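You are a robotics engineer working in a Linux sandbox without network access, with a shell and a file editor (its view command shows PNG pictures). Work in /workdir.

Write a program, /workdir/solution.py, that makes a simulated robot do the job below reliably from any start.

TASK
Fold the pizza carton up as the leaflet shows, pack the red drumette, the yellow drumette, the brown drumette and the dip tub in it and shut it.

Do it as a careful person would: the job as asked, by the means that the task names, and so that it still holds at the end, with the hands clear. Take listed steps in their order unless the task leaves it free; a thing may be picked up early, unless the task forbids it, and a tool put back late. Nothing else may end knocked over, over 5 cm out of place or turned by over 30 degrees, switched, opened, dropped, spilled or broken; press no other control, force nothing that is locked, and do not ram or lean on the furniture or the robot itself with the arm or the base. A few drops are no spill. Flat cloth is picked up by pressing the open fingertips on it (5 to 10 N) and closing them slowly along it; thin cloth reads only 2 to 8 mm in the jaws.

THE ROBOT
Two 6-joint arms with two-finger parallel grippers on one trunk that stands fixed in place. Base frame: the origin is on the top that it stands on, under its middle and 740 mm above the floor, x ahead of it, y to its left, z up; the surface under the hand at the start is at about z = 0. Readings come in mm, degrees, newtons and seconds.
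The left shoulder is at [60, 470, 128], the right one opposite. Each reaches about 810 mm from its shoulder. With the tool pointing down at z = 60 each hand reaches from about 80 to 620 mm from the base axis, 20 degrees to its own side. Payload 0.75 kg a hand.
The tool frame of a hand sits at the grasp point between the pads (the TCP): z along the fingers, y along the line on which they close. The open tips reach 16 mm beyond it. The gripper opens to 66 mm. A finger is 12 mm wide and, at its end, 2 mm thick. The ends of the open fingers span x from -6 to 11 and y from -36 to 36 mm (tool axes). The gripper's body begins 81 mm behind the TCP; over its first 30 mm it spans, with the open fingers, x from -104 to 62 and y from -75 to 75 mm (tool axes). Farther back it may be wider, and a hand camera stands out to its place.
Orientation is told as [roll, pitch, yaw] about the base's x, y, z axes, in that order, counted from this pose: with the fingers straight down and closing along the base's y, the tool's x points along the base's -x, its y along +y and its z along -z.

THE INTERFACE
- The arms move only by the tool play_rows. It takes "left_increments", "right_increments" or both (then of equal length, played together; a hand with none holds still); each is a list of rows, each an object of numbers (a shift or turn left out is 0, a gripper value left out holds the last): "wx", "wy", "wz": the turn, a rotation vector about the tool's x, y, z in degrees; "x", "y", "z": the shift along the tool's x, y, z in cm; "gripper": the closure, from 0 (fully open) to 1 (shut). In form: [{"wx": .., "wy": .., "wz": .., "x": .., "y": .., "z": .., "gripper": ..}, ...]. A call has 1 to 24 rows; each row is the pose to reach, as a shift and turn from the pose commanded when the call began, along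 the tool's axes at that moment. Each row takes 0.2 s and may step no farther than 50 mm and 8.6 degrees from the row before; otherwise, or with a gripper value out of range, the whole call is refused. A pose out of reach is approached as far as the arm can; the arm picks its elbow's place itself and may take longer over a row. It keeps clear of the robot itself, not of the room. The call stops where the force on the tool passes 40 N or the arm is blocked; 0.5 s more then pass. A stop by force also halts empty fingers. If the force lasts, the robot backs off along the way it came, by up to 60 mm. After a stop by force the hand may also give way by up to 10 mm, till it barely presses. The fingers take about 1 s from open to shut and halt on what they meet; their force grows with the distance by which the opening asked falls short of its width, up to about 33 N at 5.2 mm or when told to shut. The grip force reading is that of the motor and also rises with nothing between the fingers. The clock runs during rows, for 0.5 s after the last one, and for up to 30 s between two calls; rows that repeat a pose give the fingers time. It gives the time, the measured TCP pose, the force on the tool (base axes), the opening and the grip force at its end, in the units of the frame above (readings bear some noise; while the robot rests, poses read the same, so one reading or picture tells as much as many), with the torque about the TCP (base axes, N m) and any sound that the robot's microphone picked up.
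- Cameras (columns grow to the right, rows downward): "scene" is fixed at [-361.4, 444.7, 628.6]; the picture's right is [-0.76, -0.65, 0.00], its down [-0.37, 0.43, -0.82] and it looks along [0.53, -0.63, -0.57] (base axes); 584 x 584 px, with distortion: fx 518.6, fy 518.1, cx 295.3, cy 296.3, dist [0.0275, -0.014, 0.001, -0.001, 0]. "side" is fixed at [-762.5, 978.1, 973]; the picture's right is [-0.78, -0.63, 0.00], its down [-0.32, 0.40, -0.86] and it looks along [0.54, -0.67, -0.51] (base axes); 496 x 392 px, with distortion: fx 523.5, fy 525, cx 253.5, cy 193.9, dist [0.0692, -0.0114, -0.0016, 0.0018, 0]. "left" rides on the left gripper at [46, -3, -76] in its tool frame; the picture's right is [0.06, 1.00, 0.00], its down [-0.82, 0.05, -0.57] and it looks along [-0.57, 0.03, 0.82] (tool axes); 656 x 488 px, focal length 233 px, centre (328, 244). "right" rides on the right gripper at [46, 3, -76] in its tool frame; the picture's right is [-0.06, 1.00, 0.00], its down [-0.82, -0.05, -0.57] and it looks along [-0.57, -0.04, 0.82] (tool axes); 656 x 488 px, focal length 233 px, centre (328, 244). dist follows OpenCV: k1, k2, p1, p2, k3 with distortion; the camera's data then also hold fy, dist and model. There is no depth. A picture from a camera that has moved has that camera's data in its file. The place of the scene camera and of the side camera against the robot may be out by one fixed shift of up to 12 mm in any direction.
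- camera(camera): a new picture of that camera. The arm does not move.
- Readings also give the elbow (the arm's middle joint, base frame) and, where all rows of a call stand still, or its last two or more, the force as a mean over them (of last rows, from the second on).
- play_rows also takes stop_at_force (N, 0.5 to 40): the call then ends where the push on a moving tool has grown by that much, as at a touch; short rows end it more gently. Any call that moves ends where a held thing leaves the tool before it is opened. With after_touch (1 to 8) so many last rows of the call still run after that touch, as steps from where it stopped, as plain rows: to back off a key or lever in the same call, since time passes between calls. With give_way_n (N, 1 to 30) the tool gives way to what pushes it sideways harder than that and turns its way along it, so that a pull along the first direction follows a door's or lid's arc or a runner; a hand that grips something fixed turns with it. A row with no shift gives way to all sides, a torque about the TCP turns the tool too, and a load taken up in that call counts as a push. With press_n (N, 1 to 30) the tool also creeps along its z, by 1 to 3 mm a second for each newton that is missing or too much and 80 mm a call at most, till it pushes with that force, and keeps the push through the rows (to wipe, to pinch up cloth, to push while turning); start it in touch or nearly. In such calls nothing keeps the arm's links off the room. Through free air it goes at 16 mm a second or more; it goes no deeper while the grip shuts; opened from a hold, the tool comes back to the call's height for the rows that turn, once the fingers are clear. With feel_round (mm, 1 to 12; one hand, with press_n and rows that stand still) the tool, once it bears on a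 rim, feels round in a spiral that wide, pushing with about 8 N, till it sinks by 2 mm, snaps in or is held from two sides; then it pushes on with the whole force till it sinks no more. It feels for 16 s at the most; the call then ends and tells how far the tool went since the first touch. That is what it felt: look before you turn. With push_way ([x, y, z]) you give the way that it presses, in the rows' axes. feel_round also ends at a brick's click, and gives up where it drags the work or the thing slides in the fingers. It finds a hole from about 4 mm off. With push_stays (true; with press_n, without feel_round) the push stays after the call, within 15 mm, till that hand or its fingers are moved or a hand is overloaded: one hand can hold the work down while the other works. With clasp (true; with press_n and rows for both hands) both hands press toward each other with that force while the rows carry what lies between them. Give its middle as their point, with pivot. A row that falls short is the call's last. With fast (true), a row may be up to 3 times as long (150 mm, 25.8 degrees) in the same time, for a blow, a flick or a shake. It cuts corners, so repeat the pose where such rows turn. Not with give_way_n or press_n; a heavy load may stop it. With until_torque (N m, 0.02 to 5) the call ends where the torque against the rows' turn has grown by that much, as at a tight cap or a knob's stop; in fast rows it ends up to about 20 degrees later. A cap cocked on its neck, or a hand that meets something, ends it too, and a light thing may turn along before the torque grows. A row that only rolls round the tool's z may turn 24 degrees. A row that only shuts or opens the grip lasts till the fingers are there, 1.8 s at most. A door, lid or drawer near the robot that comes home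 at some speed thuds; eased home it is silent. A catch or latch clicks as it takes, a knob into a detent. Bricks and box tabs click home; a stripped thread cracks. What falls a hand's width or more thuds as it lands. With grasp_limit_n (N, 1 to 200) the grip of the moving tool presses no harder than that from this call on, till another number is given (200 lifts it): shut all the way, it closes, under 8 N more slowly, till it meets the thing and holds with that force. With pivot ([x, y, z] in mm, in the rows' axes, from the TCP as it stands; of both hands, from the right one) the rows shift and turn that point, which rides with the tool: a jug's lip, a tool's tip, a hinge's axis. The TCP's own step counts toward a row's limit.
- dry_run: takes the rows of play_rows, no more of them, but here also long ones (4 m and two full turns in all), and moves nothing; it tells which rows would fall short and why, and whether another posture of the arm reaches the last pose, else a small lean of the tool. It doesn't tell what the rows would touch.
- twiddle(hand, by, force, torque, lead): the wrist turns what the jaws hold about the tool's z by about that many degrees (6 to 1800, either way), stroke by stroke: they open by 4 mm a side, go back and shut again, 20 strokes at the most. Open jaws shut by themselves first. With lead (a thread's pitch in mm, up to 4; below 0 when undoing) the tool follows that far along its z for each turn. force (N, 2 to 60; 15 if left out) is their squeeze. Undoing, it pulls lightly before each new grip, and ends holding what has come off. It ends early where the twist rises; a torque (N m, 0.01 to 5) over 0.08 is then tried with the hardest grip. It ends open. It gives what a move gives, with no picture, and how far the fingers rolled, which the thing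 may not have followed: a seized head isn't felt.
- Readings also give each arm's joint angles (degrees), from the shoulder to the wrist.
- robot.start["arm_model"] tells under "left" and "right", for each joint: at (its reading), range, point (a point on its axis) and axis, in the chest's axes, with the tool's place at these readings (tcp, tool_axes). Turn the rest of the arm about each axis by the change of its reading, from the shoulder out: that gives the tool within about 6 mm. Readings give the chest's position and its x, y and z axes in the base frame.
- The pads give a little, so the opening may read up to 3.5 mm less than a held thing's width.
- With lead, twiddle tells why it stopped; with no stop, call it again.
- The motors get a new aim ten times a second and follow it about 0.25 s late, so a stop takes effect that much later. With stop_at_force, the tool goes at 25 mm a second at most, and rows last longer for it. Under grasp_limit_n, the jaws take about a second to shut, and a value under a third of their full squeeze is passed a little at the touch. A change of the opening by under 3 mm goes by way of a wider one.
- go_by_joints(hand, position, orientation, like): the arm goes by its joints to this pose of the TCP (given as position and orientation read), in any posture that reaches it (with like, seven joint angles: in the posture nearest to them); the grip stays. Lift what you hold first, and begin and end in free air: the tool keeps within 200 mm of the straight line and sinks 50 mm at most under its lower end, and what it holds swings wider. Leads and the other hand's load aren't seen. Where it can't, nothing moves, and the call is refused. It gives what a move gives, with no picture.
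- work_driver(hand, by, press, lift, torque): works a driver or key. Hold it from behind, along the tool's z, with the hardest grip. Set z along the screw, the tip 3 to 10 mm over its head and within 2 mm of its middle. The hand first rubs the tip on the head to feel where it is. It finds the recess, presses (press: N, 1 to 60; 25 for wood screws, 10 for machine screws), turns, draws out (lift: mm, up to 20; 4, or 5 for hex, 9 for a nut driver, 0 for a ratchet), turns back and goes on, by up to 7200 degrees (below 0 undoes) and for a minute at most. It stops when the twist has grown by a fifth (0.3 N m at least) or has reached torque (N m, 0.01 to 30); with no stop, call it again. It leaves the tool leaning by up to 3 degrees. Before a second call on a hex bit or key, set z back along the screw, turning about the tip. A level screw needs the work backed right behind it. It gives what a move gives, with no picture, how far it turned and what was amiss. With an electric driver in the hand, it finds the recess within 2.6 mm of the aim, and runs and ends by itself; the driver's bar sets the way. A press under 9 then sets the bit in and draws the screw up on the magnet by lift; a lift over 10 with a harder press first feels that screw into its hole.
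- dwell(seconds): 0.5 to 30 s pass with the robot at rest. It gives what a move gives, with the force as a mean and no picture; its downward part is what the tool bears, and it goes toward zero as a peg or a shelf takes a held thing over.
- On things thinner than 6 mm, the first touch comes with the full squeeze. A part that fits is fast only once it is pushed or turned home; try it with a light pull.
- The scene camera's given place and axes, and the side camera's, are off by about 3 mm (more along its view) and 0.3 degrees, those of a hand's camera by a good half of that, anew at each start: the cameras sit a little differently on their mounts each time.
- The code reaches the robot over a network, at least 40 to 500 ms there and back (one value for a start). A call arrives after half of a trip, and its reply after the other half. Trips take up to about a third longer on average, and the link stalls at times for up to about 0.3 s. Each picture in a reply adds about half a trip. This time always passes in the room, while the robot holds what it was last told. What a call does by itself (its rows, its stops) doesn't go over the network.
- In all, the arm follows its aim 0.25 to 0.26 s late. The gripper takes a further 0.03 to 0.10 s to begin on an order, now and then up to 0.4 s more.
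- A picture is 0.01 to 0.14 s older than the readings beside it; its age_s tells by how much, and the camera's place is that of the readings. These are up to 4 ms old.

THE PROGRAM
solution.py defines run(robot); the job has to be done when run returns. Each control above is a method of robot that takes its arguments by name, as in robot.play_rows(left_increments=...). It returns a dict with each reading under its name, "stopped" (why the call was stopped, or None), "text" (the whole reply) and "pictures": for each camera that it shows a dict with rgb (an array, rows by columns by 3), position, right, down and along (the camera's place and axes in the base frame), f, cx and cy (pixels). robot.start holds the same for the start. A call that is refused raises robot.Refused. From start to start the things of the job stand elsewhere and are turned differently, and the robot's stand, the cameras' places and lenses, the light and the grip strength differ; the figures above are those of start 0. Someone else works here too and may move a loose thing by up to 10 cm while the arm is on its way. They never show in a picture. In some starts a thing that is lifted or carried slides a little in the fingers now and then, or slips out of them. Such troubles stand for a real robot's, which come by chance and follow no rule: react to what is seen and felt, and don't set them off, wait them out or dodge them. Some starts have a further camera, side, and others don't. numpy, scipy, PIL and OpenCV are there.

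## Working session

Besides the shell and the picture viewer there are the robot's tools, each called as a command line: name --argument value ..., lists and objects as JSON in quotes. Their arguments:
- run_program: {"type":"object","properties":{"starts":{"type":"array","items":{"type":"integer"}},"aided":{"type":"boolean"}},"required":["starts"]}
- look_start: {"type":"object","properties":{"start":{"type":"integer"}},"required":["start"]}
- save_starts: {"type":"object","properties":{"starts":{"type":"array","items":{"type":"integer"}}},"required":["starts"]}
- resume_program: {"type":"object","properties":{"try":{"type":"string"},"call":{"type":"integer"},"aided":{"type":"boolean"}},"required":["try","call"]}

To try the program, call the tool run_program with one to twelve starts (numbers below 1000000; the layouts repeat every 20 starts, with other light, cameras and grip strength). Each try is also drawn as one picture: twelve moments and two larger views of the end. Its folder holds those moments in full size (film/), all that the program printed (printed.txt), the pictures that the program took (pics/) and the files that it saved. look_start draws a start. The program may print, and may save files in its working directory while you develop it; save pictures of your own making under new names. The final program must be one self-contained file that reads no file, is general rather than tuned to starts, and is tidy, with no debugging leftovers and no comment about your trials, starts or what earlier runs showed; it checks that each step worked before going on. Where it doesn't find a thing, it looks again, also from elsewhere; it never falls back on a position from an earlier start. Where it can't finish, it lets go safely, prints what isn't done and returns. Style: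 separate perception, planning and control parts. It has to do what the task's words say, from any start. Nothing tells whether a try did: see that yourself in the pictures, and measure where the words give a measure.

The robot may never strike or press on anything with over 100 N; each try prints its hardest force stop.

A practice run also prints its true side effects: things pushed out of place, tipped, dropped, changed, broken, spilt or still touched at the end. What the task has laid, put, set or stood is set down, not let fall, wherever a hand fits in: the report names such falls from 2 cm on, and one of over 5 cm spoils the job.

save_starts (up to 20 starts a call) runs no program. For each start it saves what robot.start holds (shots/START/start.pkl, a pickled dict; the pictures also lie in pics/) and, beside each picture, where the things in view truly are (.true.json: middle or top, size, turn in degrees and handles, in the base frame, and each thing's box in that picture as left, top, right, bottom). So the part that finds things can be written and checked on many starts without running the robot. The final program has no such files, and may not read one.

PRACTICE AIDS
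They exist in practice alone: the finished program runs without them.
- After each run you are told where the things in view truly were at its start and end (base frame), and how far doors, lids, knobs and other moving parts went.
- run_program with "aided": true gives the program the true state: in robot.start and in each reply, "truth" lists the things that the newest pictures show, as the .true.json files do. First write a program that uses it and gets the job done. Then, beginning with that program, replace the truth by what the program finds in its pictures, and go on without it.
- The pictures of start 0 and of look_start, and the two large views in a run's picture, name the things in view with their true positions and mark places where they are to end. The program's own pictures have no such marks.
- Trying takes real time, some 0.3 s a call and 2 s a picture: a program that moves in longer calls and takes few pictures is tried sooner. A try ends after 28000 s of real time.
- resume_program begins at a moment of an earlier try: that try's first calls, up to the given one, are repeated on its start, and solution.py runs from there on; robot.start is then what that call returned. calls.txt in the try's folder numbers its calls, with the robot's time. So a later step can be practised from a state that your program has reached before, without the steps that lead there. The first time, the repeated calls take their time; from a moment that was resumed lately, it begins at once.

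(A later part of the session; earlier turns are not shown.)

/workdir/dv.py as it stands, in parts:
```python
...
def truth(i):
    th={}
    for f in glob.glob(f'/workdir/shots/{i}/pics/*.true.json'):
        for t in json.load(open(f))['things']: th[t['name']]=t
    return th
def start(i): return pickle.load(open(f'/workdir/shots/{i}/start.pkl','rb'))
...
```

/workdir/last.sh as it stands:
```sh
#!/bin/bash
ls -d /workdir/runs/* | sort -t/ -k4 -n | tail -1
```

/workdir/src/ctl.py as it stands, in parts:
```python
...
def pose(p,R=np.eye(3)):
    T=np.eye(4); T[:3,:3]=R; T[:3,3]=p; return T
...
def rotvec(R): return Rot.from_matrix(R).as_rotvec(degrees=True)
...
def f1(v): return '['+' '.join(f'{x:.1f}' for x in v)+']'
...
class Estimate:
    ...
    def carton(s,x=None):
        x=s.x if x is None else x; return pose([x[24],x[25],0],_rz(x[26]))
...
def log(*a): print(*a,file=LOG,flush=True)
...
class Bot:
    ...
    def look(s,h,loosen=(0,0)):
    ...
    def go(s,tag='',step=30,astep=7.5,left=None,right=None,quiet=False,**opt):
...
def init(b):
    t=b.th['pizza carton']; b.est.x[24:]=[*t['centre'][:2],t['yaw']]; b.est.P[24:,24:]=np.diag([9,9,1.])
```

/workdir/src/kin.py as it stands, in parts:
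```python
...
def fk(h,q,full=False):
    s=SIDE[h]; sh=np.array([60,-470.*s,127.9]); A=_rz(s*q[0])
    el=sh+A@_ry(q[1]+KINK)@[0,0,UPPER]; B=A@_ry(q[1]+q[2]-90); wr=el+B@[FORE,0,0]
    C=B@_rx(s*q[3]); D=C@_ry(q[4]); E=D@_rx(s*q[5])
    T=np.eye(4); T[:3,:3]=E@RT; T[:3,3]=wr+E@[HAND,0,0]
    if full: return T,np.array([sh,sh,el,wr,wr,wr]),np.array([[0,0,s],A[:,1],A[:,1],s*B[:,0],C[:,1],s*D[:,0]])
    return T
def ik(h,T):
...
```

run_program --starts '[17]' --aided true

```text
start 17: the program crashed; ended at 9 s after 5 calls; force stops 0; side effects: none; picture: runs/011_start17/film.png
truly, at the start (base frame, mm): pizza carton middle [142.0, -191.0, 2.0], turned -159.0 degrees; red drumette middle [309.0, 193.0, 18.0], turned -4.0 degrees; pizza carton inside top [143.0, -193.0, 3.0], turned -159.0 degrees; yellow drumette middle [309.0, 130.0, 19.0], turned 178.0 degrees; brown drumette middle [310.0, 70.0, 18.0], turned 4.0 degrees; dip tub middle [354.0, -98.0, 17.0], turned -83.0 degrees; leaflet middle [525.0, -262.0, 133.0], turned -99.0 degrees; oblong dish middle [310.0, 131.0, 6.0], turned 0.0 degrees; pizza carton left back ear middle [289.0, -254.0, 2.0], turned to 0.0 degrees (shut 90.0, open 0.0); pizza carton left side middle [251.0, -150.0, 2.0], turned to 0.0 degrees (shut 90.0, open 0.0); pizza carton left lid wing middle [319.0, -359.0, 2.0], turned to 0.0 degrees (shut 90.0, open 0.0); pizza carton left front ear middle [211.0, -45.0, 2.0], turned to -0.0 degrees (shut 90.0, open 0.0); pizza carton back wall middle [181.0, -295.0, 2.0], turned to -0.0 degrees (shut 90.0, open 0.0); pizza carton lid middle [219.0, -394.0, 2.0], turned to 0.0 degrees (shut 90.0, open 0.0); pizza carton inner wall middle [84.0, -37.0, 2.0],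 turned to 0.0 degrees (shut 90.0, open 0.0); pizza carton wall top middle [94.0, -62.0, 2.0], turned to -0.0 degrees (shut 90.0, open 0.0)
truly, at the end (base frame, mm): pizza carton middle [142.0, -191.0, 2.0], turned -159.0 degrees; red drumette middle [309.0, 193.0, 18.0], turned -4.0 degrees; pizza carton inside top [143.0, -193.0, 3.0], turned -159.0 degrees; yellow drumette middle [309.0, 130.0, 19.0], turned 178.0 degrees; brown drumette middle [310.0, 70.0, 18.0], turned 4.0 degrees; dip tub middle [354.0, -98.0, 17.0], turned -83.0 degrees; pizza carton left side middle [251.0, -150.0, 2.0], turned to 0.0 degrees (shut 90.0, open 0.0); pizza carton front wall middle [103.0, -88.0, 2.0], turned to -0.0 degrees (shut 90.0, open 0.0); pizza carton back wall middle [181.0, -295.0, 2.0], turned to -0.0 degrees (shut 90.0, open 0.0); pizza carton left front ear middle [211.0, -45.0, 2.0], turned to -0.0 degrees (shut 90.0, open 0.0); pizza carton left back ear middle [289.0, -254.0, 2.0], turned to 0.0 degrees (shut 90.0, open 0.0); pizza carton wall top middle [94.0, -62.0, 2.0], turned to -0.0 degrees (shut 90.0, open 0.0); pizza carton right side middle [34.0, -232.0, 2.0], turned to 0.0 degrees (shut 90.0, open 0.0); pizza carton inner wall middle [84.0, -37.0, 2.0], turned to 0.0 degrees (shut 90.0, open 0.0); oblong dish middle [310.0, 131.0, 6.0], turned 0.0 degrees; pizza carton right front ear middle [-5.0, -127.0, 2.0], turned to -0.0 degrees (shut 90.0, open 0.0)
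truly, parts that move: pizza carton left back ear turns from 90 (shut) to 0 (open) degrees: 0 at the start, 0 to 0 on the way, 0 at the end; pizza carton left side turns from 90 (shut) to 0 (open) degrees: 0 at the start, 0 to 0 on the way, 0 at the end; pizza carton left lid wing turns from 90 (shut) to 0 (open) degrees: 0 at the start, 0 to 0 on the way, 0 at the end; pizza carton left front ear turns from 90 (shut) to 0 (open) degrees: -0 at the start, -0 to -0 on the way, -0 at the end; pizza carton back wall turns from 90 (shut) to 0 (open) degrees: -0 at the start, -0 to -0 on the way, -0 at the end; pizza carton lid turns from 90 (shut) to 0 (open) degrees: 0 at the start, 0 to 0 on the way, 0 at the end; pizza carton inner wall turns from 90 (shut) to 0 (open) degrees: 0 at the start, 0 to 0 on the way, 0 at the end; pizza carton wall top turns from 90 (shut) to 0 (open) degrees: -0 at the start, -0 to -0 on the way, -0 at the end
Traceback (most recent call last):
  File "solution.py", line 294, in run
    b.go(right=[(C@pose(p,R),)],quiet=True); b.look('right')
    ~~~~^^^^^^^^^^^^^^^^^^^^^^^^^^^^^^^^^^^
  File "solution.py", line 260, in go
    if q is None or (q<LIM[:,0]+1).any() or (q>LIM[:,1]-1).any(): raise RuntimeError(f'{tag}: {h} out of reach {q}')
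                                                                  ^^^^^^^^^^^^^^^^^^^^^^^^^^^^^^^^^^^^^^^^^^^^^^^^^^
RuntimeError: : right out of reach [  66.98189235   -8.57131839  127.81031587    0.71491248   49.56413615
 -177.76699724]
```

```bash
cd /workdir && d=$(./last.sh); cat $d/log.txt | cut -c1-200; python3 - <<EOF
import pickle,numpy as np
np.set_printoptions(precision=2,suppress=True,linewidth=200)
J=pickle.load(open('$d/J.pkl','rb'))
for hand in ('left','right'):
    L=[j for j in J if j[0]==hand]; e=np.array([j[2]-j[1] for j in L]); mv=np.array([j[2]-j[3] for j in L]); wait=np.arange(len(L))%3
    for k in range(6):
        up=mv[:,k]>0.3; dn=mv[:,k]<-0.3; print(hand,k,'up',np.array([e[up,k].mean(),e[up,k].std()]),'dn',np.array([e[dn,k].mean(),e[dn,k].std()]),'by wait',np.array([np.mean(-(e[:,k]*np.sign(mv[:,k]))[(up|dn)&(wait==w)]) for w in range(3)]))
EOF
```

```text
3 look right q0.48 n61 m4.4 d[5.4 -2.6 -3.1 0.8 2.2 2.8] carton[143.1 -193.4 -159.4] C[142, -191, 2] y-159 
5 look right q0.53 n71 m1.6 d[0.9 1.5 0.4 -0.2 0.1 0.2] carton[142.9 -193.5 -160.0] C[142, -191, 2] y-159 Traceback (most recent call last):
  File "<stdin>", line 3, in <module>
FileNotFoundError: [Errno 2] No such file or directory: '/workdir/runs/011_start17/J.pkl'
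```

```bash
cd /workdir; ls; cat src/ctl.py; cat exp/e5.py
```

```text
__pycache__
dv.py
exp
last.sh
mk.sh
mont.py
pics
runs
shots
solution.py
src
start0
tmp
HANDS=('left','right'); OPEN=66.0; R0=np.diag([-1.,1.,-1.])
def pose(p,R=np.eye(3)):
    T=np.eye(4); T[:3,:3]=R; T[:3,3]=p; return T
def turn(axis,deg):
    axis=np.asarray(axis,float); return Rot.from_rotvec(axis/np.linalg.norm(axis)*deg,degrees=True).as_matrix()
def rotvec(R): return Rot.from_matrix(R).as_rotvec(degrees=True)
inv=np.linalg.inv
def f1(v): return '['+' '.join(f'{x:.1f}' for x in v)+']'
def read_pose(r,h): return pose(r[h+'_position'],Rot.from_euler('xyz',r[h+'_orientation'],degrees=True).as_matrix()@R0)
def cam_pose(pic): return pose(pic['position'],Rot.from_matrix(np.c_[pic['right'],pic['down'],pic['along']]).as_matrix())
class Estimate:
    """state: per hand 6 joint offsets, 3 camera shift, 3 base shift; carton x,y,yaw"""
    def __init__(s,start):
        s.mount={h:inv(read_pose(start,h))@cam_pose(start['pictures'][h]) for h in HANDS}
        s.x=np.zeros(27); arm=[.5,.4,.4,2.5,.7,3.,1.2,1.2,.8,2.,2.,1.]
        s.P=np.diag(np.array(arm*2+[30,30,10.])**2)
    def part(s,h,x=None): x=s.x if x is None else x; i=12*HANDS.index(h); return x[i:i+6],x[i+6:i+9],x[i+9:i+12]
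    def tool(s,h,q,x=None):
        dq,_,b=s.part(h,x); T=fk(h,q+dq); T[:3,3]+=b; return T
    def joints(s,h,T):
        dq,_,b=s.part(h); T=T.copy(); T[:3,3]-=b; q=ik(h,T); return None if q is None else q-dq
    def camera(s,h,q,x=None):
        M=s.mount[h].copy(); M[:3,3]+=s.part(h,x)[1]; return s.tool(h,q,x)@M
    def carton(s,x=None):
        x=s.x if x is None else x; return pose([x[24],x[25],0],_rz(x[26]))
    def loosen(s,mm,deg): s.P[24:,24:]+=np.diag([mm*mm,mm*mm,deg*deg])
    def predict(s,h,q):
        f=lambda x: inv(s.camera(h,q,x))@s.carton(x); T=f(s.x); about=inv(s.mount[h])[:3,3]
        def diff(T2):
            D=T2@inv(T); return np.r_[xf(D,about)-about,rotvec(D[:3,:3])]
        H=np.stack([diff(f(s.x+0.01*e))/0.01 for e in np.eye(27)],1)
        return T,H,about,diff
    def update(s,H,e,R):
        S=H@s.P@H.T+R; K=s.P@H.T@inv(S); s.x=s.x+K@e; s.P=s.P-K@S@K.T; return float(e@inv(S)@e)
LOG=open('log.txt','w')
def log(*a): print(*a,file=LOG,flush=True)
SHORT={'left side':'LS','right side':'RS','left front ear':'LFE','right front ear':'RFE','left back ear':'LBE','right back ear':'RBE','front wall':'FW','wall top':'WT','inner wall':'IW','back wall':'BW','lid':'LID','lid flap':'FL','left lid wing':'LW','right lid wing':'RW'}
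class Bot:
    def __init__(s,robot):
        s.r=robot; s.last=robot.start; s.th={}; s.n=0; s.est=Estimate(robot.start); s.note(robot.start)
        s.cmd={h:read_pose(s.last,h) for h in HANDS}; s.goal={h:s.tool(h) for h in HANDS}; s.w={h:OPEN for h in HANDS}; s.bias={h:np.zeros(6) for h in HANDS}; s.J=[]
    def note(s,r):
        if 'left_position' in r: s.last=r
        s.now={}
        for t in r.get('truth') or []: s.th[t['name']]=t; s.now[t['name']]=t
    def ang(s,k): return s.th['pizza carton '+{v:k for k,v in SHORT.items()}[k]]['now']
    def tr(s):
        o=''; t=s.now.get('pizza carton')
        if t: o+=f"C{[int(x) for x in t['centre']]} y{t['yaw']:.0f} "+(f"t{t['tilt']} " if t['tilt'] else '')
        for k,v in SHORT.items():
            t=s.now.get('pizza carton '+k)
            if t and abs(t['now'])>1.5: o+=f"{v}{t['now']:.0f} "
        return o
    def q(s,h): return ik(h,read_pose(s.last,h))
    def tool(s,h): return s.est.tool(h,s.q(h))
    def cam(s,c):
        r=s.r.camera(camera=c); s.n+=1; s.note(r); return r['pictures'][c]
    def look(s,h,loosen=(0,0)):
        s.est.loosen(*loosen); pic=s.cam(h); v=View(pic)
        q=ik(h,cam_pose(pic)@inv(s.est.mount[h]))
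        T,H,about,diff=s.est.predict(h,q); sig=np.sqrt(np.diag(H@s.est.P@H.T))+[1,1,1,.4,.4,.4]
        T2,qual,n,info=align(v,T,sig,about)
        if T2 is None or qual<0.3: log(s.n,'look failed',qual,n); return
        m=s.est.update(H,diff(T2),info['cov']+np.diag([.4,.4,.4,.15,.15,.15])**2)
        log(s.n,f'look {h} q{qual:.2f} n{n:.0f} m{m:.1f} d{f1(diff(T2))} carton{f1(s.est.x[24:])}',s.tr())
        for k in HANDS: s.goal[k]=s.est.tool(k,ik(k,s.cmd[k])-s.bias[k])
    def path(s,h,ways,step,astep):
        T,w=s.goal[h],s.w[h]; out=[]
        for way in ways:
            T1=T if way[0] is None else way[0]; w1=w if len(way)<2 or way[1] is None else way[1]; st=way[2] if len(way)>2 else step
            rv=rotvec(T[:3,:3].T@T1[:3,:3]); d=T1[:3,3]-T[:3,3]
            n=int(max(1,np.ceil(np.linalg.norm(d)/st-1e-6),np.ceil(np.linalg.norm(rv)/astep)))
            out+=[(pose(T[:3,3]+d*i/n,T[:3,:3]@Rot.from_rotvec(rv*i/n,degrees=True).as_matrix()),w+(w1-w)*i/n) for i in range(1,n+1)]
            T,w=T1,w1
        return out
    def go(s,tag='',step=30,astep=7.5,left=None,right=None,quiet=False,**opt):
        P={h:s.path(h,w,step,astep) for h,w in(('left',left),('right',right)) if w}
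        n=max(map(len,P.values())); Q={}
        for h in P:
            P[h]+=[P[h][-1]]*(n-len(P[h])); Q[h]=[s.est.joints(h,T) for T,_ in P[h]]
            for q in Q[h]:
                if q is None or (q<LIM[:,0]+1).any() or (q>LIM[:,1]-1).any(): raise RuntimeError(f'{tag}: {h} out of reach {q}')
        for i in range(0,n,24):
            a={}; ends={}
            for h in P:
                rows=[]; w0=s.w[h]
                for q,(T,w) in zip(Q[h][i:i+24],P[h][i:i+24]):
                    C=fk(h,q+s.bias[h]); D=inv(s.cmd[h])@C
                    row=dict(zip(('wx','wy','wz','x','y','z'),map(float,np.r_[rotvec(D[:3,:3]),D[:3,3]/10])))
                    if abs(w-w0)>1e-6: row['gripper']=float(np.clip(1-w/OPEN,0,1)); w0=w
                    rows.append(row)
                a[h+'_increments']=rows; ends[h]=(C,T,w)
            q0={h:s.q(h) for h in P}
            r=s.r.play_rows(**a,**opt); s.n+=1; s.note(r); o=f'{s.n} {tag}'
            for h in P:
                s.cmd[h],s.goal[h],s.w[h]=ends[h]; Ci=inv(s.est.carton()); T=s.tool(h); e=Ci[:3,:3]@(T[:3,3]-s.goal[h][:3,3])
                s.J.append((h,ik(h,s.cmd[h]),s.q(h),q0[h]))
                o+=f" {h[0].upper()}{f1((Ci@T)[:3,3])} e{f1(e)} r{f1(Ci[:3,:3]@rotvec(T[:3,:3]@s.goal[h][:3,:3].T))} F{f1(Ci[:3,:3]@r[h+'_wrist_force'])} o{r[h+'_opening']} g{r[h+'_gripper_force']}"
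            extra={k:str(v)[:100] for k,v in r.items() if k not in('text','truth','pictures','time_s') and not k.startswith(('left_','right_','chest','left joints','right joints','stops so','stopped in')) and v}
            if not quiet or extra: log(o,s.tr(),extra or '')
            if r['stopped']:
                for h in P: s.cmd[h]=read_pose(r,h); s.goal[h]=s.tool(h); s.bias[h][:]=0
                break
        return r
def down(yaw=0,lean=0,towards=0):
    """tool pointing down, turned by yaw, the fingers leaning by lean towards the heading towards"""
    return turn([np.sin(np.radians(towards)),-np.cos(np.radians(towards)),0],lean)@_rz(yaw)@R0
def tip(p,R,off=(3,0,15.5)): return pose(np.asarray(p,float)-R@np.array(off,float),R)
def init(b):
    t=b.th['pizza carton']; b.est.x[24:]=[*t['centre'][:2],t['yaw']]; b.est.P[24:,24:]=np.diag([9,9,1.])
import pickle
def run(robot):
    b=Bot(robot); init(b); C=b.est.carton()
    b.go(right=[(pose([220,-230,220],down()),)],quiet=True)
    for p,R in (((0,20,130),down(200,15,0)),((-40,0,90),down(90,10,-90)),((-60,30,90),down(270,15,90))):
        b.go(right=[(C@pose(p,R),)],quiet=True); b.look('right')
    b.go(left=[(pose([230,0,200],down()),)],right=[(C@pose([0,80,200],down(200)),)],quiet=True)
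    for p,R in (((-80,-160,100),down(90,25,90)),((-90,-120,110),down(160,20,60)),((-70,-170,70),down(60,30,80))):
        b.go(left=[(C@pose(p,R),)],quiet=True); b.look('left')
    log(f1(b.est.x))
    rng=np.random.default_rng(0); b.J=[]
    for i in range(25):
        sc=rng.choice([3,10,25])
        b.go(left=[(C@pose(np.array([-80,-170,110])+rng.uniform(-1,1,3)*sc,Rot.from_rotvec(rng.uniform(-.4,.4,3)*sc,degrees=True).as_matrix()@down(90,25,90)),)]+[(None,)]*(i%3*2),
             right=[(C@pose(np.array([0,50,110])+rng.uniform(-1,1,3)*sc,Rot.from_rotvec(rng.uniform(-.4,.4,3)*sc,degrees=True).as_matrix()@down(200,0,90)),)],quiet=True,step=10)
    pickle.dump(b.J,open('J.pkl','wb'))
```

```bash
cd /workdir; cat src/kin.py src/vis0.py src/vis1.py; cat dv.py; cat mk.sh last.sh mont.py
```

```text
import numpy as np
from scipy.spatial.transform import Rotation as Rot
SIDE={'left':-1,'right':1}
UPPER,FORE,HAND,KINK=305.9,300.0,199.7,11.31
LIM=np.array([[-175,175],[-104,70],[2,178],[-175,175],[-105,126],[-175,175.]])
RT=np.array([[0,0,1.],[0,1,0],[-1,0,0]])
def _rx(a): a=np.radians(a); c,s=np.cos(a),np.sin(a); return np.array([[1,0,0],[0,c,-s],[0,s,c]])
def _ry(a): a=np.radians(a); c,s=np.cos(a),np.sin(a); return np.array([[c,0,s],[0,1,0],[-s,0,c]])
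def _rz(a): a=np.radians(a); c,s=np.cos(a),np.sin(a); return np.array([[c,-s,0],[s,c,0],[0,0,1]])
def fk(h,q,full=False):
    s=SIDE[h]; sh=np.array([60,-470.*s,127.9]); A=_rz(s*q[0])
    el=sh+A@_ry(q[1]+KINK)@[0,0,UPPER]; B=A@_ry(q[1]+q[2]-90); wr=el+B@[FORE,0,0]
    C=B@_rx(s*q[3]); D=C@_ry(q[4]); E=D@_rx(s*q[5])
    T=np.eye(4); T[:3,:3]=E@RT; T[:3,3]=wr+E@[HAND,0,0]
    if full: return T,np.array([sh,sh,el,wr,wr,wr]),np.array([[0,0,s],A[:,1],A[:,1],s*B[:,0],C[:,1],s*D[:,0]])
    return T
def ik(h,T):
    s=SIDE[h]; E=T[:3,:3]@RT.T; w=T[:3,3]-E[:,0]*HAND-[60,-470.*s,127.9]
    q1=np.degrees(np.arctan2(w[1],w[0])); r=np.hypot(w[0],w[1]); d=np.linalg.norm(w)
    if d>UPPER+FORE-0.5: return None
    up=np.degrees(np.arctan2(r,w[2])-np.arccos((UPPER**2+d*d-FORE**2)/(2*UPPER*d)))
    el=UPPER*np.array([np.sin(np.radians(up)),np.cos(np.radians(up))])
    fo=np.degrees(np.arctan2(el[1]-w[2],r-el[0])); q2=up-KINK
    M=(_rz(q1)@_ry(fo)).T@E
    q5=np.degrees(np.arccos(np.clip(M[0,0],-1,1))); q4=np.degrees(np.arctan2(M[1,0],-M[2,0])); q6=np.degrees(np.arctan2(M[0,1],M[0,2]))
    return np.array([s*q1,q2,fo+90-q2,s*q4,q5,s*q6])
def margin(h,T):
    q=ik(h,T)
    return -99 if q is None else float(np.minimum(q-LIM[:,0],LIM[:,1]-q).min())
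import numpy as np, cv2
from scipy.spatial.transform import Rotation as Rot
CARD=3.0
def mirror(pts): return [(-x,y) for x,y in pts]
def _panels():
    P={}
    def add(n,parent,hinge,axis,poly): P[n]=dict(parent=parent,hinge=np.array([*hinge,CARD/2]),axis=np.array(axis,float),poly=np.array(poly,float))
    def rect(x,y0,y1): return [(-x,y0),(x,y0),(x,y1),(-x,y1)]
    add('base',None,(0,0),(1,0,0),rect(91.5,-86.5,86.5))
    for s,k in((1,'R'),(-1,'L')):
        m=(lambda p:p) if s>0 else mirror
        add(k+'S','base',(s*91.5,0),(0,-s,0),m([(91.5,-83.2),(139.5,-83.2),(139.5,83.2),(91.5,83.2)]))
        add(k+'FE',k+'S',(0,-83.2),(-1,0,0),m([(94.5,-83.2),(138.5,-83.2),(138.5,-121),(129,-142),(94.5,-142)]))
        add(k+'BE',k+'S',(0,83.2),(1,0,0),m([(94.5,83.2),(138.5,83.2),(138.5,119),(129,138.5),(94.5,138.5)]))
    add('FW','base',(0,-86.5),(-1,0,0),rect(91.5,-134.5,-86.5))
    add('WT','FW',(0,-134.5),(-1,0,0),rect(88,-141.2,-134.5))
    add('IW','WT',(0,-141.2),(-1,0,0),rect(88,-186.5,-141.2))
    add('BW','base',(0,86.5),(1,0,0),rect(91.5,86.5,134.5))
    add('LID','BW',(0,134.5),(1,0,0),rect(86.5,134.5,298.3))
    add('FL','LID',(0,298.3),(1,0,0),[(-82,298.3),(82,298.3),(71,336),(-71,336)])
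    for s,k in((1,'R'),(-1,'L')):
        m=(lambda p:p) if s>0 else mirror
        add(k+'W','LID',(s*86.5,0),(0,-s,0),m([(86.5,141),(98,146),(112,162),(124,186),(124,278),(86.5,294)]))
    return P
PANELS=_panels()
def panel_frames(angles):
    """4x4 place of every panel (flat-blank coordinates -> carton frame)."""
    F={}
    for n,p in PANELS.items():
        if p['parent'] is None: F[n]=np.eye(4); continue
        T=np.eye(4); a=np.radians(angles.get(n,0.))
        if a:
            k=p['axis']; K=np.array([[0,-k[2],k[1]],[k[2],0,-k[0]],[-k[1],k[0],0]])
            T[:3,:3]=np.eye(3)+np.sin(a)*K+(1-np.cos(a))*K@K; T[:3,3]=p['hinge']-T[:3,:3]@p['hinge']
        F[n]=F[p['parent']]@T
    return F
def _marks():
    M=[]
    def line(panel,kind,a,b,inward=None):
        a,b=np.array(a,float),np.array(b,float); n=max(1,round(np.linalg.norm(b-a)/24))
        for i in range(n): M.append((panel,kind,a+(b-a)*i/n,a+(b-a)*(i+1)/n))
    def rim(panel,pts):
        c=PANELS[panel]['poly'].mean(0)
        for a,b in zip(pts[:-1],pts[1:]):
            d=np.subtract(b,a); e=c-a
            line(panel,'rim',*((a,b) if d[0]*e[1]-d[1]*e[0]>0 else (b,a)))
    for s,k in((1,'R'),(-1,'L')):
        m=(lambda p:p) if s>0 else mirror
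        line('base','crease',(s*91.5,-78),(s*91.5,78))
        line(k+'S','crease',(s*97,-83.2),(s*136,-83.2)); line(k+'S','crease',(s*97,83.2),(s*136,83.2))
        line('LID','crease',(s*86.5,148),(s*86.5,290))
        line('base','slot',(s*34,-79.3),(s*67,-79.3))
        line('FW','slit',(s*93,-88),(s*93,-133)); line('BW','slit',(s*93,88),(s*93,133))
        rim(k+'S',m([(139.5,-82),(139.5,82)]))
        rim(k+'FE',m([(138.5,-85),(138.5,-121),(129,-142),(96,-142)]))
        rim(k+'BE',m([(138.5,85),(138.5,119),(129,138.5),(108,138.5)]))
        rim('IW',m([(88,-146),(88,-186.5),(69,-186.5)])); rim('IW',m([(65,-189.5),(34,-189.5)]))
        rim(k+'W',m([(112,162),(124,186),(124,278),(88,293.4)]))
        rim('FL',m([(82,300),(71,336)]))
    rim('IW',[(-30,-186.5),(30,-186.5)]); rim('FL',[(-70,336),(70,336)])
    line('base','crease',(-28,-86.5),(28,-86.5)); line('base','crease',(-88,86.5),(88,86.5))
    line('WT','double',(-85,-137.85),(85,-137.85))
    line('BW','crease',(-84,134.5),(84,134.5)); line('LID','crease',(-80,298.3),(80,298.3))
    return M
MARKS=_marks()
class View:
    def __init__(s,pic):
        s.pic=pic
        f=cv2.GaussianBlur(pic['rgb'].astype(np.float32),(0,0),0.7)+3
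        L=np.log(f); s.grey=L.mean(2); s.chroma=(L[...,0]-L[...,1])-0.15*(L[...,1]-L[...,2])
        warm=(L[...,0]-L[...,2]>0.25)&(f[...,0]>40)
        s.level=np.median(s.grey[warm]) if warm.sum()>500 else np.median(s.grey)
        dark=(s.grey<s.level-0.85).astype(np.uint8)
        dark=cv2.morphologyEx(dark,cv2.MORPH_OPEN,np.ones((9,9),np.uint8))
        s.clear=1-cv2.dilate(dark,np.ones((7,7),np.uint8)).astype(np.float32)
        s.T=np.eye(4); s.T[:3,:3]=np.c_[pic['right'],pic['down'],pic['along']]; s.T[:3,:3]=Rot.from_matrix(s.T[:3,:3]).as_matrix(); s.T[:3,3]=pic['position']
    def pix(s,P):
        p=s.pic; z=np.maximum(P[...,2],5); x=P[...,0]/z; y=P[...,1]/z
        if 'dist' in p:
            k1,k2,p1,p2,k3=p['dist']; r2=np.minimum(x*x+y*y,1.5); k=1+k1*r2+k2*r2*r2+k3*r2**3
            x,y=x*k+2*p1*x*y+p2*(r2+2*x*x), y*k+p1*(r2+2*y*y)+2*p2*x*y
        return np.stack([p['f']*x+p['cx']-0.5,p.get('fy',p['f'])*y+p['cy']-0.5],-1)
def se3(v,about=np.zeros(3)):
    T=np.eye(4); T[:3,:3]=Rot.from_rotvec(v[3:6],degrees=True).as_matrix(); T[:3,3]=v[:3]+about-T[:3,:3]@about; return T
def xf(T,P): return P@T[:3,:3].T+T[:3,3]
from scipy.ndimage import gaussian_filter1d, map_coordinates, maximum_filter1d
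def responses(view,A,B,Q,kinds,reach):
    """A,B ends of marks, Q 1 mm inward of the middle (camera frame)."""
    a,b,q=view.pix(A),view.pix(B),view.pix(Q); mid=view.pix((A+B)/2)
    d=b-a; ln=np.linalg.norm(d,axis=1); n=np.c_[-d[:,1],d[:,0]]/np.maximum(ln,1e-6)[:,None]
    sc=((q-mid)*n).sum(1); n*=np.sign(sc)[:,None]; sc=np.abs(sc)
    pad=14; off=np.arange(-reach-pad,reach+pad+0.01,0.5); t=np.linspace(0.05,0.95,12)
    G=a[:,None,None]+d[:,None,None]*t[None,:,None,None]+n[:,None,None]*off[None,None,:,None]
    N=len(A); gx,gy=[G[...,i].reshape(N*12,-1).astype(np.float32) for i in(0,1)]
    get=lambda im,mode=cv2.BORDER_REPLICATE: cv2.remap(im,gx,gy,cv2.INTER_LINEAR,borderMode=mode).reshape(N,12,-1).mean(1)
    grey,chroma,clear=get(view.grey),get(view.chroma),get(view.clear,cv2.BORDER_CONSTANT)
    R=np.zeros_like(grey); sm=lambda x,sg,o=0: gaussian_filter1d(x,2*sg,order=o,mode='nearest')
    for i,k in enumerate(kinds):
        if k=='rim':
            c=-sm(chroma[i],1.5,1)*2*1.5*2.5/0.035; g=np.abs(sm(grey[i],1.0,1))*2*2.5/0.10
            r=np.tanh(np.maximum(c,0))*(0.7+0.3*np.tanh(g))
        else:
            w={'crease':1.8,'double':4.0,'slit':1.0,'slot':2.0}[k]; sg=np.clip(w*sc[i],1.0,6)
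            v=sm(grey[i],sg); sh=int(round(2*2.2*sg)); l=np.roll(v,sh)-v; rr=np.roll(v,-sh)-v
            r=np.tanh(np.maximum(np.minimum(l,rr)*0.6+0.2*(l+rr)*(np.minimum(l,rr)>0),0)/{'crease':0.06,'double':0.05,'slit':0.15,'slot':0.25}[k])
            r*={'crease':0.8,'double':0.6,'slit':1.3,'slot':1.5}[k]
        R[i]=r
    ok=(-maximum_filter1d(-clear,9,axis=1))>0.9
    R=np.where(ok,R,0)[:,2*pad:-2*pad]; ok=ok[:,2*pad:-2*pad]
    w=np.clip(ln/14,0,1)*(A[:,2]>15)*(B[:,2]>15)*(sc>0.12)
    return mid,n,R*w[:,None],ok*w[:,None]
def align(view,T,sig,about,rng=np.random.default_rng(0),stages=((36,3.0,1500),(14,1.5,300),(6,0.7,0),(4,0.5,0))):
    """T: carton->camera."""
    A=np.array([[*m[2],CARD] for m in MARKS]); B=np.array([[*m[3],CARD] for m in MARKS]); kinds=[m[1] for m in MARKS]
    D=(B-A)/np.linalg.norm(B-A,axis=1)[:,None]; Mid=(A+B)/2; Q=Mid+np.c_[-D[:,1],D[:,0],0*D[:,0]]
    x=np.zeros(6); place=lambda x: se3(x*sig,about)@T
    for reach,blur,nh in stages:
        Tx=place(x)
        mid,n,R,ok=responses(view,xf(Tx,A),xf(Tx,B),xf(Tx,Q),kinds,reach)
        J=np.stack([((view.pix(xf(place(x+0.01*e),Mid))-mid)*n).sum(1)/0.01 for e in np.eye(6)],1)
        use=ok.max(1)>0; J,R,ok=J[use],R[use],ok[use]
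        if len(J)<5: return None,0,0,None
        off=np.arange(-reach,reach+0.01,0.5)
        R=R+(ok.max(1,keepdims=True)-ok)*0.15
        H=np.vstack([np.zeros(6),rng.normal(size=(nh,6))*(1 if reach>20 else 0.25)])
        for bl,keep in((blur*2,60),(blur,12),(blur/2,1)):
            Rb=gaussian_filter1d(R,2*bl,axis=1,mode='nearest'); rows=np.arange(len(J))
            def score(H): return Rb[rows,np.clip(np.rint((H@J.T+reach)*2).astype(int),0,len(off)-1)].sum(1)-0.25*((H+x)**2).sum(1)
            H=H[np.argsort(-score(H))[:keep*2 if keep>1 else 4]]
            for it in range(8):
                e=H@J.T; K=np.exp(-0.5*((off[None,None]-e[...,None])/(bl+0.3))**2)*R[None]**2
                w=K.sum(2); tgt=(K*off).sum(2)/(w+1e-9); w=w/((bl+0.3)*5); w=w/(w+0.1)/(0.5+0.3*bl)**2
                Hs=np.einsum('hn,ni,nj->hij',w,J,J)+np.eye(6)
                H=np.linalg.solve(Hs,((w*tgt)@J-x)[...,None])[...,0]
            o=np.argsort(-score(H))[:keep]; H=H[o]; Hs=Hs[o]; w=w[o]; res=(tgt-H[:1]@J.T)[o]
        x=x+H[0]
    idx=np.clip(np.rint((H[0]@J.T+reach)*2).astype(int),0,len(off)-1)
    seen=ok[rows,idx]; q=(R[rows,idx]*(seen>0)).sum()/max(seen.sum(),1)
    return place(x),q,seen.sum(),dict(cov=np.linalg.inv(Hs[0])*np.outer(sig,sig),x=x,use=np.nonzero(use)[0],res=res[0],w=w[0],J=J)
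def draw(view,T,angles={},s=2):
    im=cv2.resize(np.clip(view.pic['rgb']*(150/np.exp(view.level)),0,255).astype(np.uint8),None,fx=s,fy=s,interpolation=cv2.INTER_CUBIC)
    F=panel_frames(angles)
    for n,p in PANELS.items():
        P=np.c_[p['poly'],np.full(len(p['poly']),CARD)]
        for a,b in zip(P,np.roll(P,1,0)):
            L=xf(T@F[n],np.linspace(a,b,max(2,int(np.linalg.norm(a-b)/4)))); L=L[L[:,2]>10]
            for u,v in (view.pix(L)+0.5)*s-0.5:
                if 0<u<im.shape[1] and 0<v<im.shape[0]: cv2.circle(im,(int(round(u)),int(round(v))),1,(0,0,255),-1)
    return im
import json,pickle,glob,numpy as np,cv2
def truth(i):
    th={}
    for f in glob.glob(f'/workdir/shots/{i}/pics/*.true.json'):
        for t in json.load(open(f))['things']: th[t['name']]=t
    return th
def start(i): return pickle.load(open(f'/workdir/shots/{i}/start.pkl','rb'))
def loadpic(f):
    p=json.load(open(f[:-4]+'.json')); p={k:(np.array(v) if isinstance(v,list) else v) for k,v in p.items()}
    p['rgb']=cv2.imread(f)[:,:,::-1].copy(); return p
def proj(p,P):
    P=np.asarray(P,float); d=P-p['position']
    z=d@p['along']; x=d@p['right']/z; y=d@p['down']/z
    if 'dist' in p:
        k1,k2,p1,p2,k3=p['dist']; r2=x*x+y*y; k=1+k1*r2+k2*r2*r2+k3*r2**3
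        x,y=x*k+2*p1*x*y+p2*(r2+2*x*x), y*k+p1*(r2+2*y*y)+2*p2*x*y
    return np.stack([p['f']*x+p['cx'],p.get('fy',p['f'])*y+p['cy']],-1)
def rect(p,c,yaw,xr,yr,s,z=3):
    xs=np.arange(xr[0],xr[1],1/s); ys=np.arange(yr[1],yr[0],-1/s)
    X,Y=np.meshgrid(xs,ys); a=np.radians(yaw)
    P=np.stack([c[0]+X*np.cos(a)-Y*np.sin(a),c[1]+X*np.sin(a)+Y*np.cos(a),0*X+z],-1)
    uv=proj(p,P).astype(np.float32)
    return cv2.remap(p['rgb'],uv[...,0],uv[...,1],cv2.INTER_CUBIC)
def save(f,im): cv2.imwrite(f,np.ascontiguousarray(im[:,:,::-1]))
#!/bin/bash
cd /workdir; cat "$@" > solution.py; python3 -m py_compile solution.py
#!/bin/bash
ls -d /workdir/runs/* | sort -t/ -k4 -n | tail -1
import sys
from PIL import Image, ImageDraw
def mont(files,out,cols=2,scale=1.0):
    ims=[Image.open(f).convert('RGB') for f in files]
    w=int(max(i.width for i in ims)*scale); h=int(max(i.height for i in ims)*scale)
    rows=(len(ims)+cols-1)//cols
    W=Image.new('RGB',(w*cols,h*rows))
    for k,(im,f) in enumerate(zip(ims,files)):
        im=im.resize((int(im.width*scale),int(im.height*scale)),Image.LANCZOS)
        ImageDraw.Draw(im).text((3,3),f.split('/')[-1][:-4],fill=(255,255,0))
        W.paste(im,(w*(k%cols),h*(k//cols)))
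    W.save(out)
if __name__=='__main__':
    mont(sys.argv[3:],'/workdir/tmp/m.png',int(sys.argv[1]),float(sys.argv[2]))
```

View /workdir/start0/pics/000_scene.png

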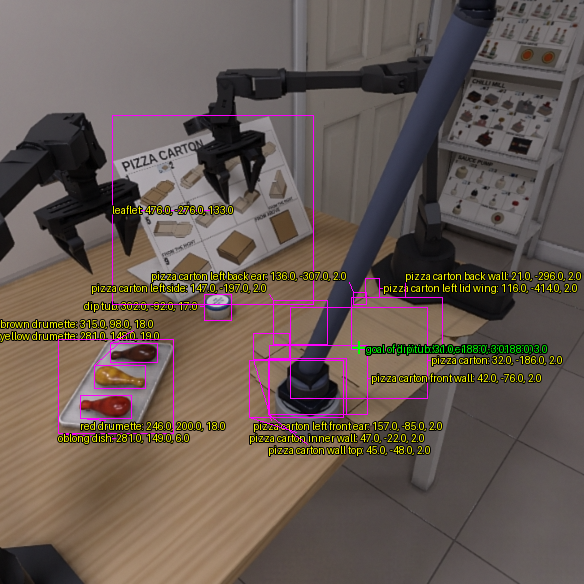

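```bash
cd /workdir; ls runs pics exp tmp; python3 -c "
import dv,numpy as np
for i in range(20):
    t=dv.truth(i); s=dv.start(i)
    def c(n):
        for k in t:
            if k==n: return [int(x) for x in t[k]['centre'][:2]], int(t[k].get('yaw',0))
    print(i, 'carton',c('pizza carton'),[ (k[:7],c(k)) for k in t if not k.startswith('pizza carton') and 'drum' not in k], list(s['pictures']))
"
```

```text
exp:
cal.py
e1.py
e2.py
e3.py
e4.py
e5.py

pics:

runs:
002_start0
003_start17
004_start17
005_start17
006_start17
007_start17
008_start0
009_start0
010_start17
010_start3
011_start17

tmp:
010_start17.png
010_start3.png
a.png
cal_out.pkl
m.png
scenes0.png
scenes12.png
scenes18.png
scenes6.png
t1.py
t2.py
t3.py
t4.py
0 carton ([32, -186], 175) [('dip tub', ([302, -92], 98)), ('leaflet', ([476, -276], -93)), ('oblong ', ([281, 149], 34))] ['scene', 'right', 'left', 'side']
1 carton ([56, -229], -162) [('dip tub', ([139, 93], -139)), ('leaflet', ([477, -301], -79)), ('oblong ', ([372, 125], 28))] ['scene', 'right', 'left', 'side']
2 carton ([94, -239], -162) [('dip tub', ([238, 18], -55)), ('leaflet', ([452, -141], -93)), ('oblong ', ([247, 331], -27))] ['scene', 'right', 'left', 'side']
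3 carton ([135, -239], 179) [('dip tub', ([333, -114], -118)), ('oblong ', ([231, 108], 105)), ('leaflet', ([551, -169], -110))] ['scene', 'right', 'left', 'side']
4 carton ([124, -210], 151) [('dip tub', ([271, 67], 92)), ('leaflet', ([491, -135], -103)), ('oblong ', ([95, 175], -17))] ['scene', 'right', 'left', 'side']
5 carton ([79, -215], 145) [('dip tub', ([315, -160], -85)), ('oblong ', ([306, 113], 130)), ('leaflet', ([494, -266], -92))] ['scene', 'right', 'left', 'side']
6 carton ([9, -194], 164) [('dip tub', ([301, 50], 42)), ('leaflet', ([371, -299], -77)), ('oblong ', ([163, 180], 99))] ['scene', 'right', 'left', 'side']
7 carton ([30, -199], 176) [('dip tub', ([280, -161], -22)), ('oblong ', ([284, 152], 76)), ('leaflet', ([515, -167], -92))] ['scene', 'right', 'left', 'side']
8 carton ([41, -270], 177) [('dip tub', ([332, 21], -18)), ('oblong ', ([160, 87], 7)), ('leaflet', ([423, -346], -91))] ['scene', 'right', 'left', 'side']
9 carton ([29, -210], 177) [('dip tub', ([224, 33], -101)), ('oblong ', ([405, -73], -86)), ('leaflet', ([424, -451], -100))] ['scene', 'right', 'left', 'side']
10 carton ([72, -200], 150) [('dip tub', ([361, -101], 12)), ('oblong ', ([309, 121], -4)), ('leaflet', ([547, -188], -91))] ['scene', 'right', 'left', 'side']
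11 carton ([43, -172], 177) [('dip tub', ([275, -108], -31)), ('oblong ', ([335, 59], 125)), ('leaflet', ([508, -286], -84))] ['scene', 'right', 'left', 'side']
12 carton ([93, -258], 160) [('dip tub', ([339, -183], 67)), ('oblong ', ([276, 166], -5)), ('leaflet', ([505, -333], -87))] ['scene', 'right', 'left', 'side']
13 carton ([61, -238], -177) [('dip tub', ([142, 21], -104)), ('oblong ', ([336, 20], 22)), ('leaflet', ([413, -375], -88))] ['scene', 'right', 'left', 'side']
14 carton ([33, -179], -154) [('dip tub', ([356, -218], -150)), ('leaflet', ([541, -208], -86))] ['scene', 'right', 'left', 'side']
15 carton ([120, -146], 179) [('dip tub', ([334, -21], 69)), ('oblong ', ([301, 210], -117)), ('leaflet', ([372, -322], -90))] ['scene', 'right', 'left', 'side']
16 carton ([82, -183], -170) [('dip tub', ([286, -81], -131)), ('leaflet', ([515, -137], -88)), ('oblong ', ([92, 157], 111))] ['scene', 'right', 'left', 'side']
17 carton ([142, -191], -159) [('dip tub', ([354, -98], -83)), ('leaflet', ([525, -262], -99)), ('oblong ', ([310, 131], 0))] ['scene', 'right', 'left', 'side']
18 carton ([-1, -258], 175) [('dip tub', ([375, -7], 20)), ('leaflet', ([332, -347], -87)), ('oblong ', ([299, 224], -113))] ['scene', 'right', 'left', 'side']
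19 carton ([110, -187], 155) [('dip tub', ([372, 60], 156)), ('leaflet', ([395, -232], -91)), ('oblong ', ([99, 177], 51))] ['scene', 'right', 'left', 'side']
```

```bash
cd /workdir; python3 - <<'E'
s=open('src/ctl.py').read()
s=s.replace("def down(yaw=0","""def travel(b,tag='',**goals):
    \"\"\"joint-space move; goals: hand=(T,width)\"\"\"
    W={}
    for h,g in goals.items():
        qa,qb=ik(h,b.goal[h]),ik(h,g[0])
        if qb is None: raise RuntimeError(f'{tag}: {h} out of reach')
        n=1
        while True:
            Ts=[fk(h,qa+(qb-qa)*i/n) for i in range(n+1)]
            if all(np.linalg.norm(A[:3,3]-B[:3,3])<40 and np.linalg.norm(rotvec(A[:3,:3].T@B[:3,:3]))<7.4 for A,B in zip(Ts,Ts[1:])): break
            n+=1
        W[h]=[(T,g[1] if len(g)>1 else None,45) for T in Ts[1:]]
    return b.go(tag,quiet=True,**W)
def down(yaw=0""")
open('src/ctl.py','w').write(s)
E
cat > exp/e5.py <<'E'
import pickle
def run(robot):
    b=Bot(robot); init(b); C=b.est.carton()
    for p,R in (((0,20,130),down(200,15,0)),((-40,0,90),down(130,10,-90)),((-60,30,90),down(290,15,90))):
        travel(b,right=(C@pose(p,R),)); b.look('right')
    travel(b,left=(pose([230,0,200],down()),),right=(C@pose([0,80,200],down(200)),))
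    for p,R in (((-80,-160,100),down(90,25,90)),((-90,-120,110),down(160,20,60)),((-70,-170,70),down(60,30,80))):
        travel(b,left=(C@pose(p,R),)); b.look('left')
    log(f1(b.est.x))
    rng=np.random.default_rng(0); b.J=[]
    for i in range(45):
        sc=rng.choice([2,5,10,25])
        b.go(left=[(C@pose(np.array([-80,-190,110])+rng.uniform(-1,1,3)*sc,Rot.from_rotvec(rng.uniform(-.4,.4,3)*sc,degrees=True).as_matrix()@down(90,25,90)),)]+[(None,)]*(i%3*2),
             right=[(C@pose(np.array([0,50,110])+rng.uniform(-1,1,3)*sc,Rot.from_rotvec(rng.uniform(-.4,.4,3)*sc,degrees=True).as_matrix()@down(200,0,90)),)],quiet=True,step=10)
    pickle.dump(b.J,open('J.pkl','wb'))
E
./mk.sh src/kin.py src/vis0.py src/vis1.py src/ctl.py exp/e5.py
```

```text
(no output)
```

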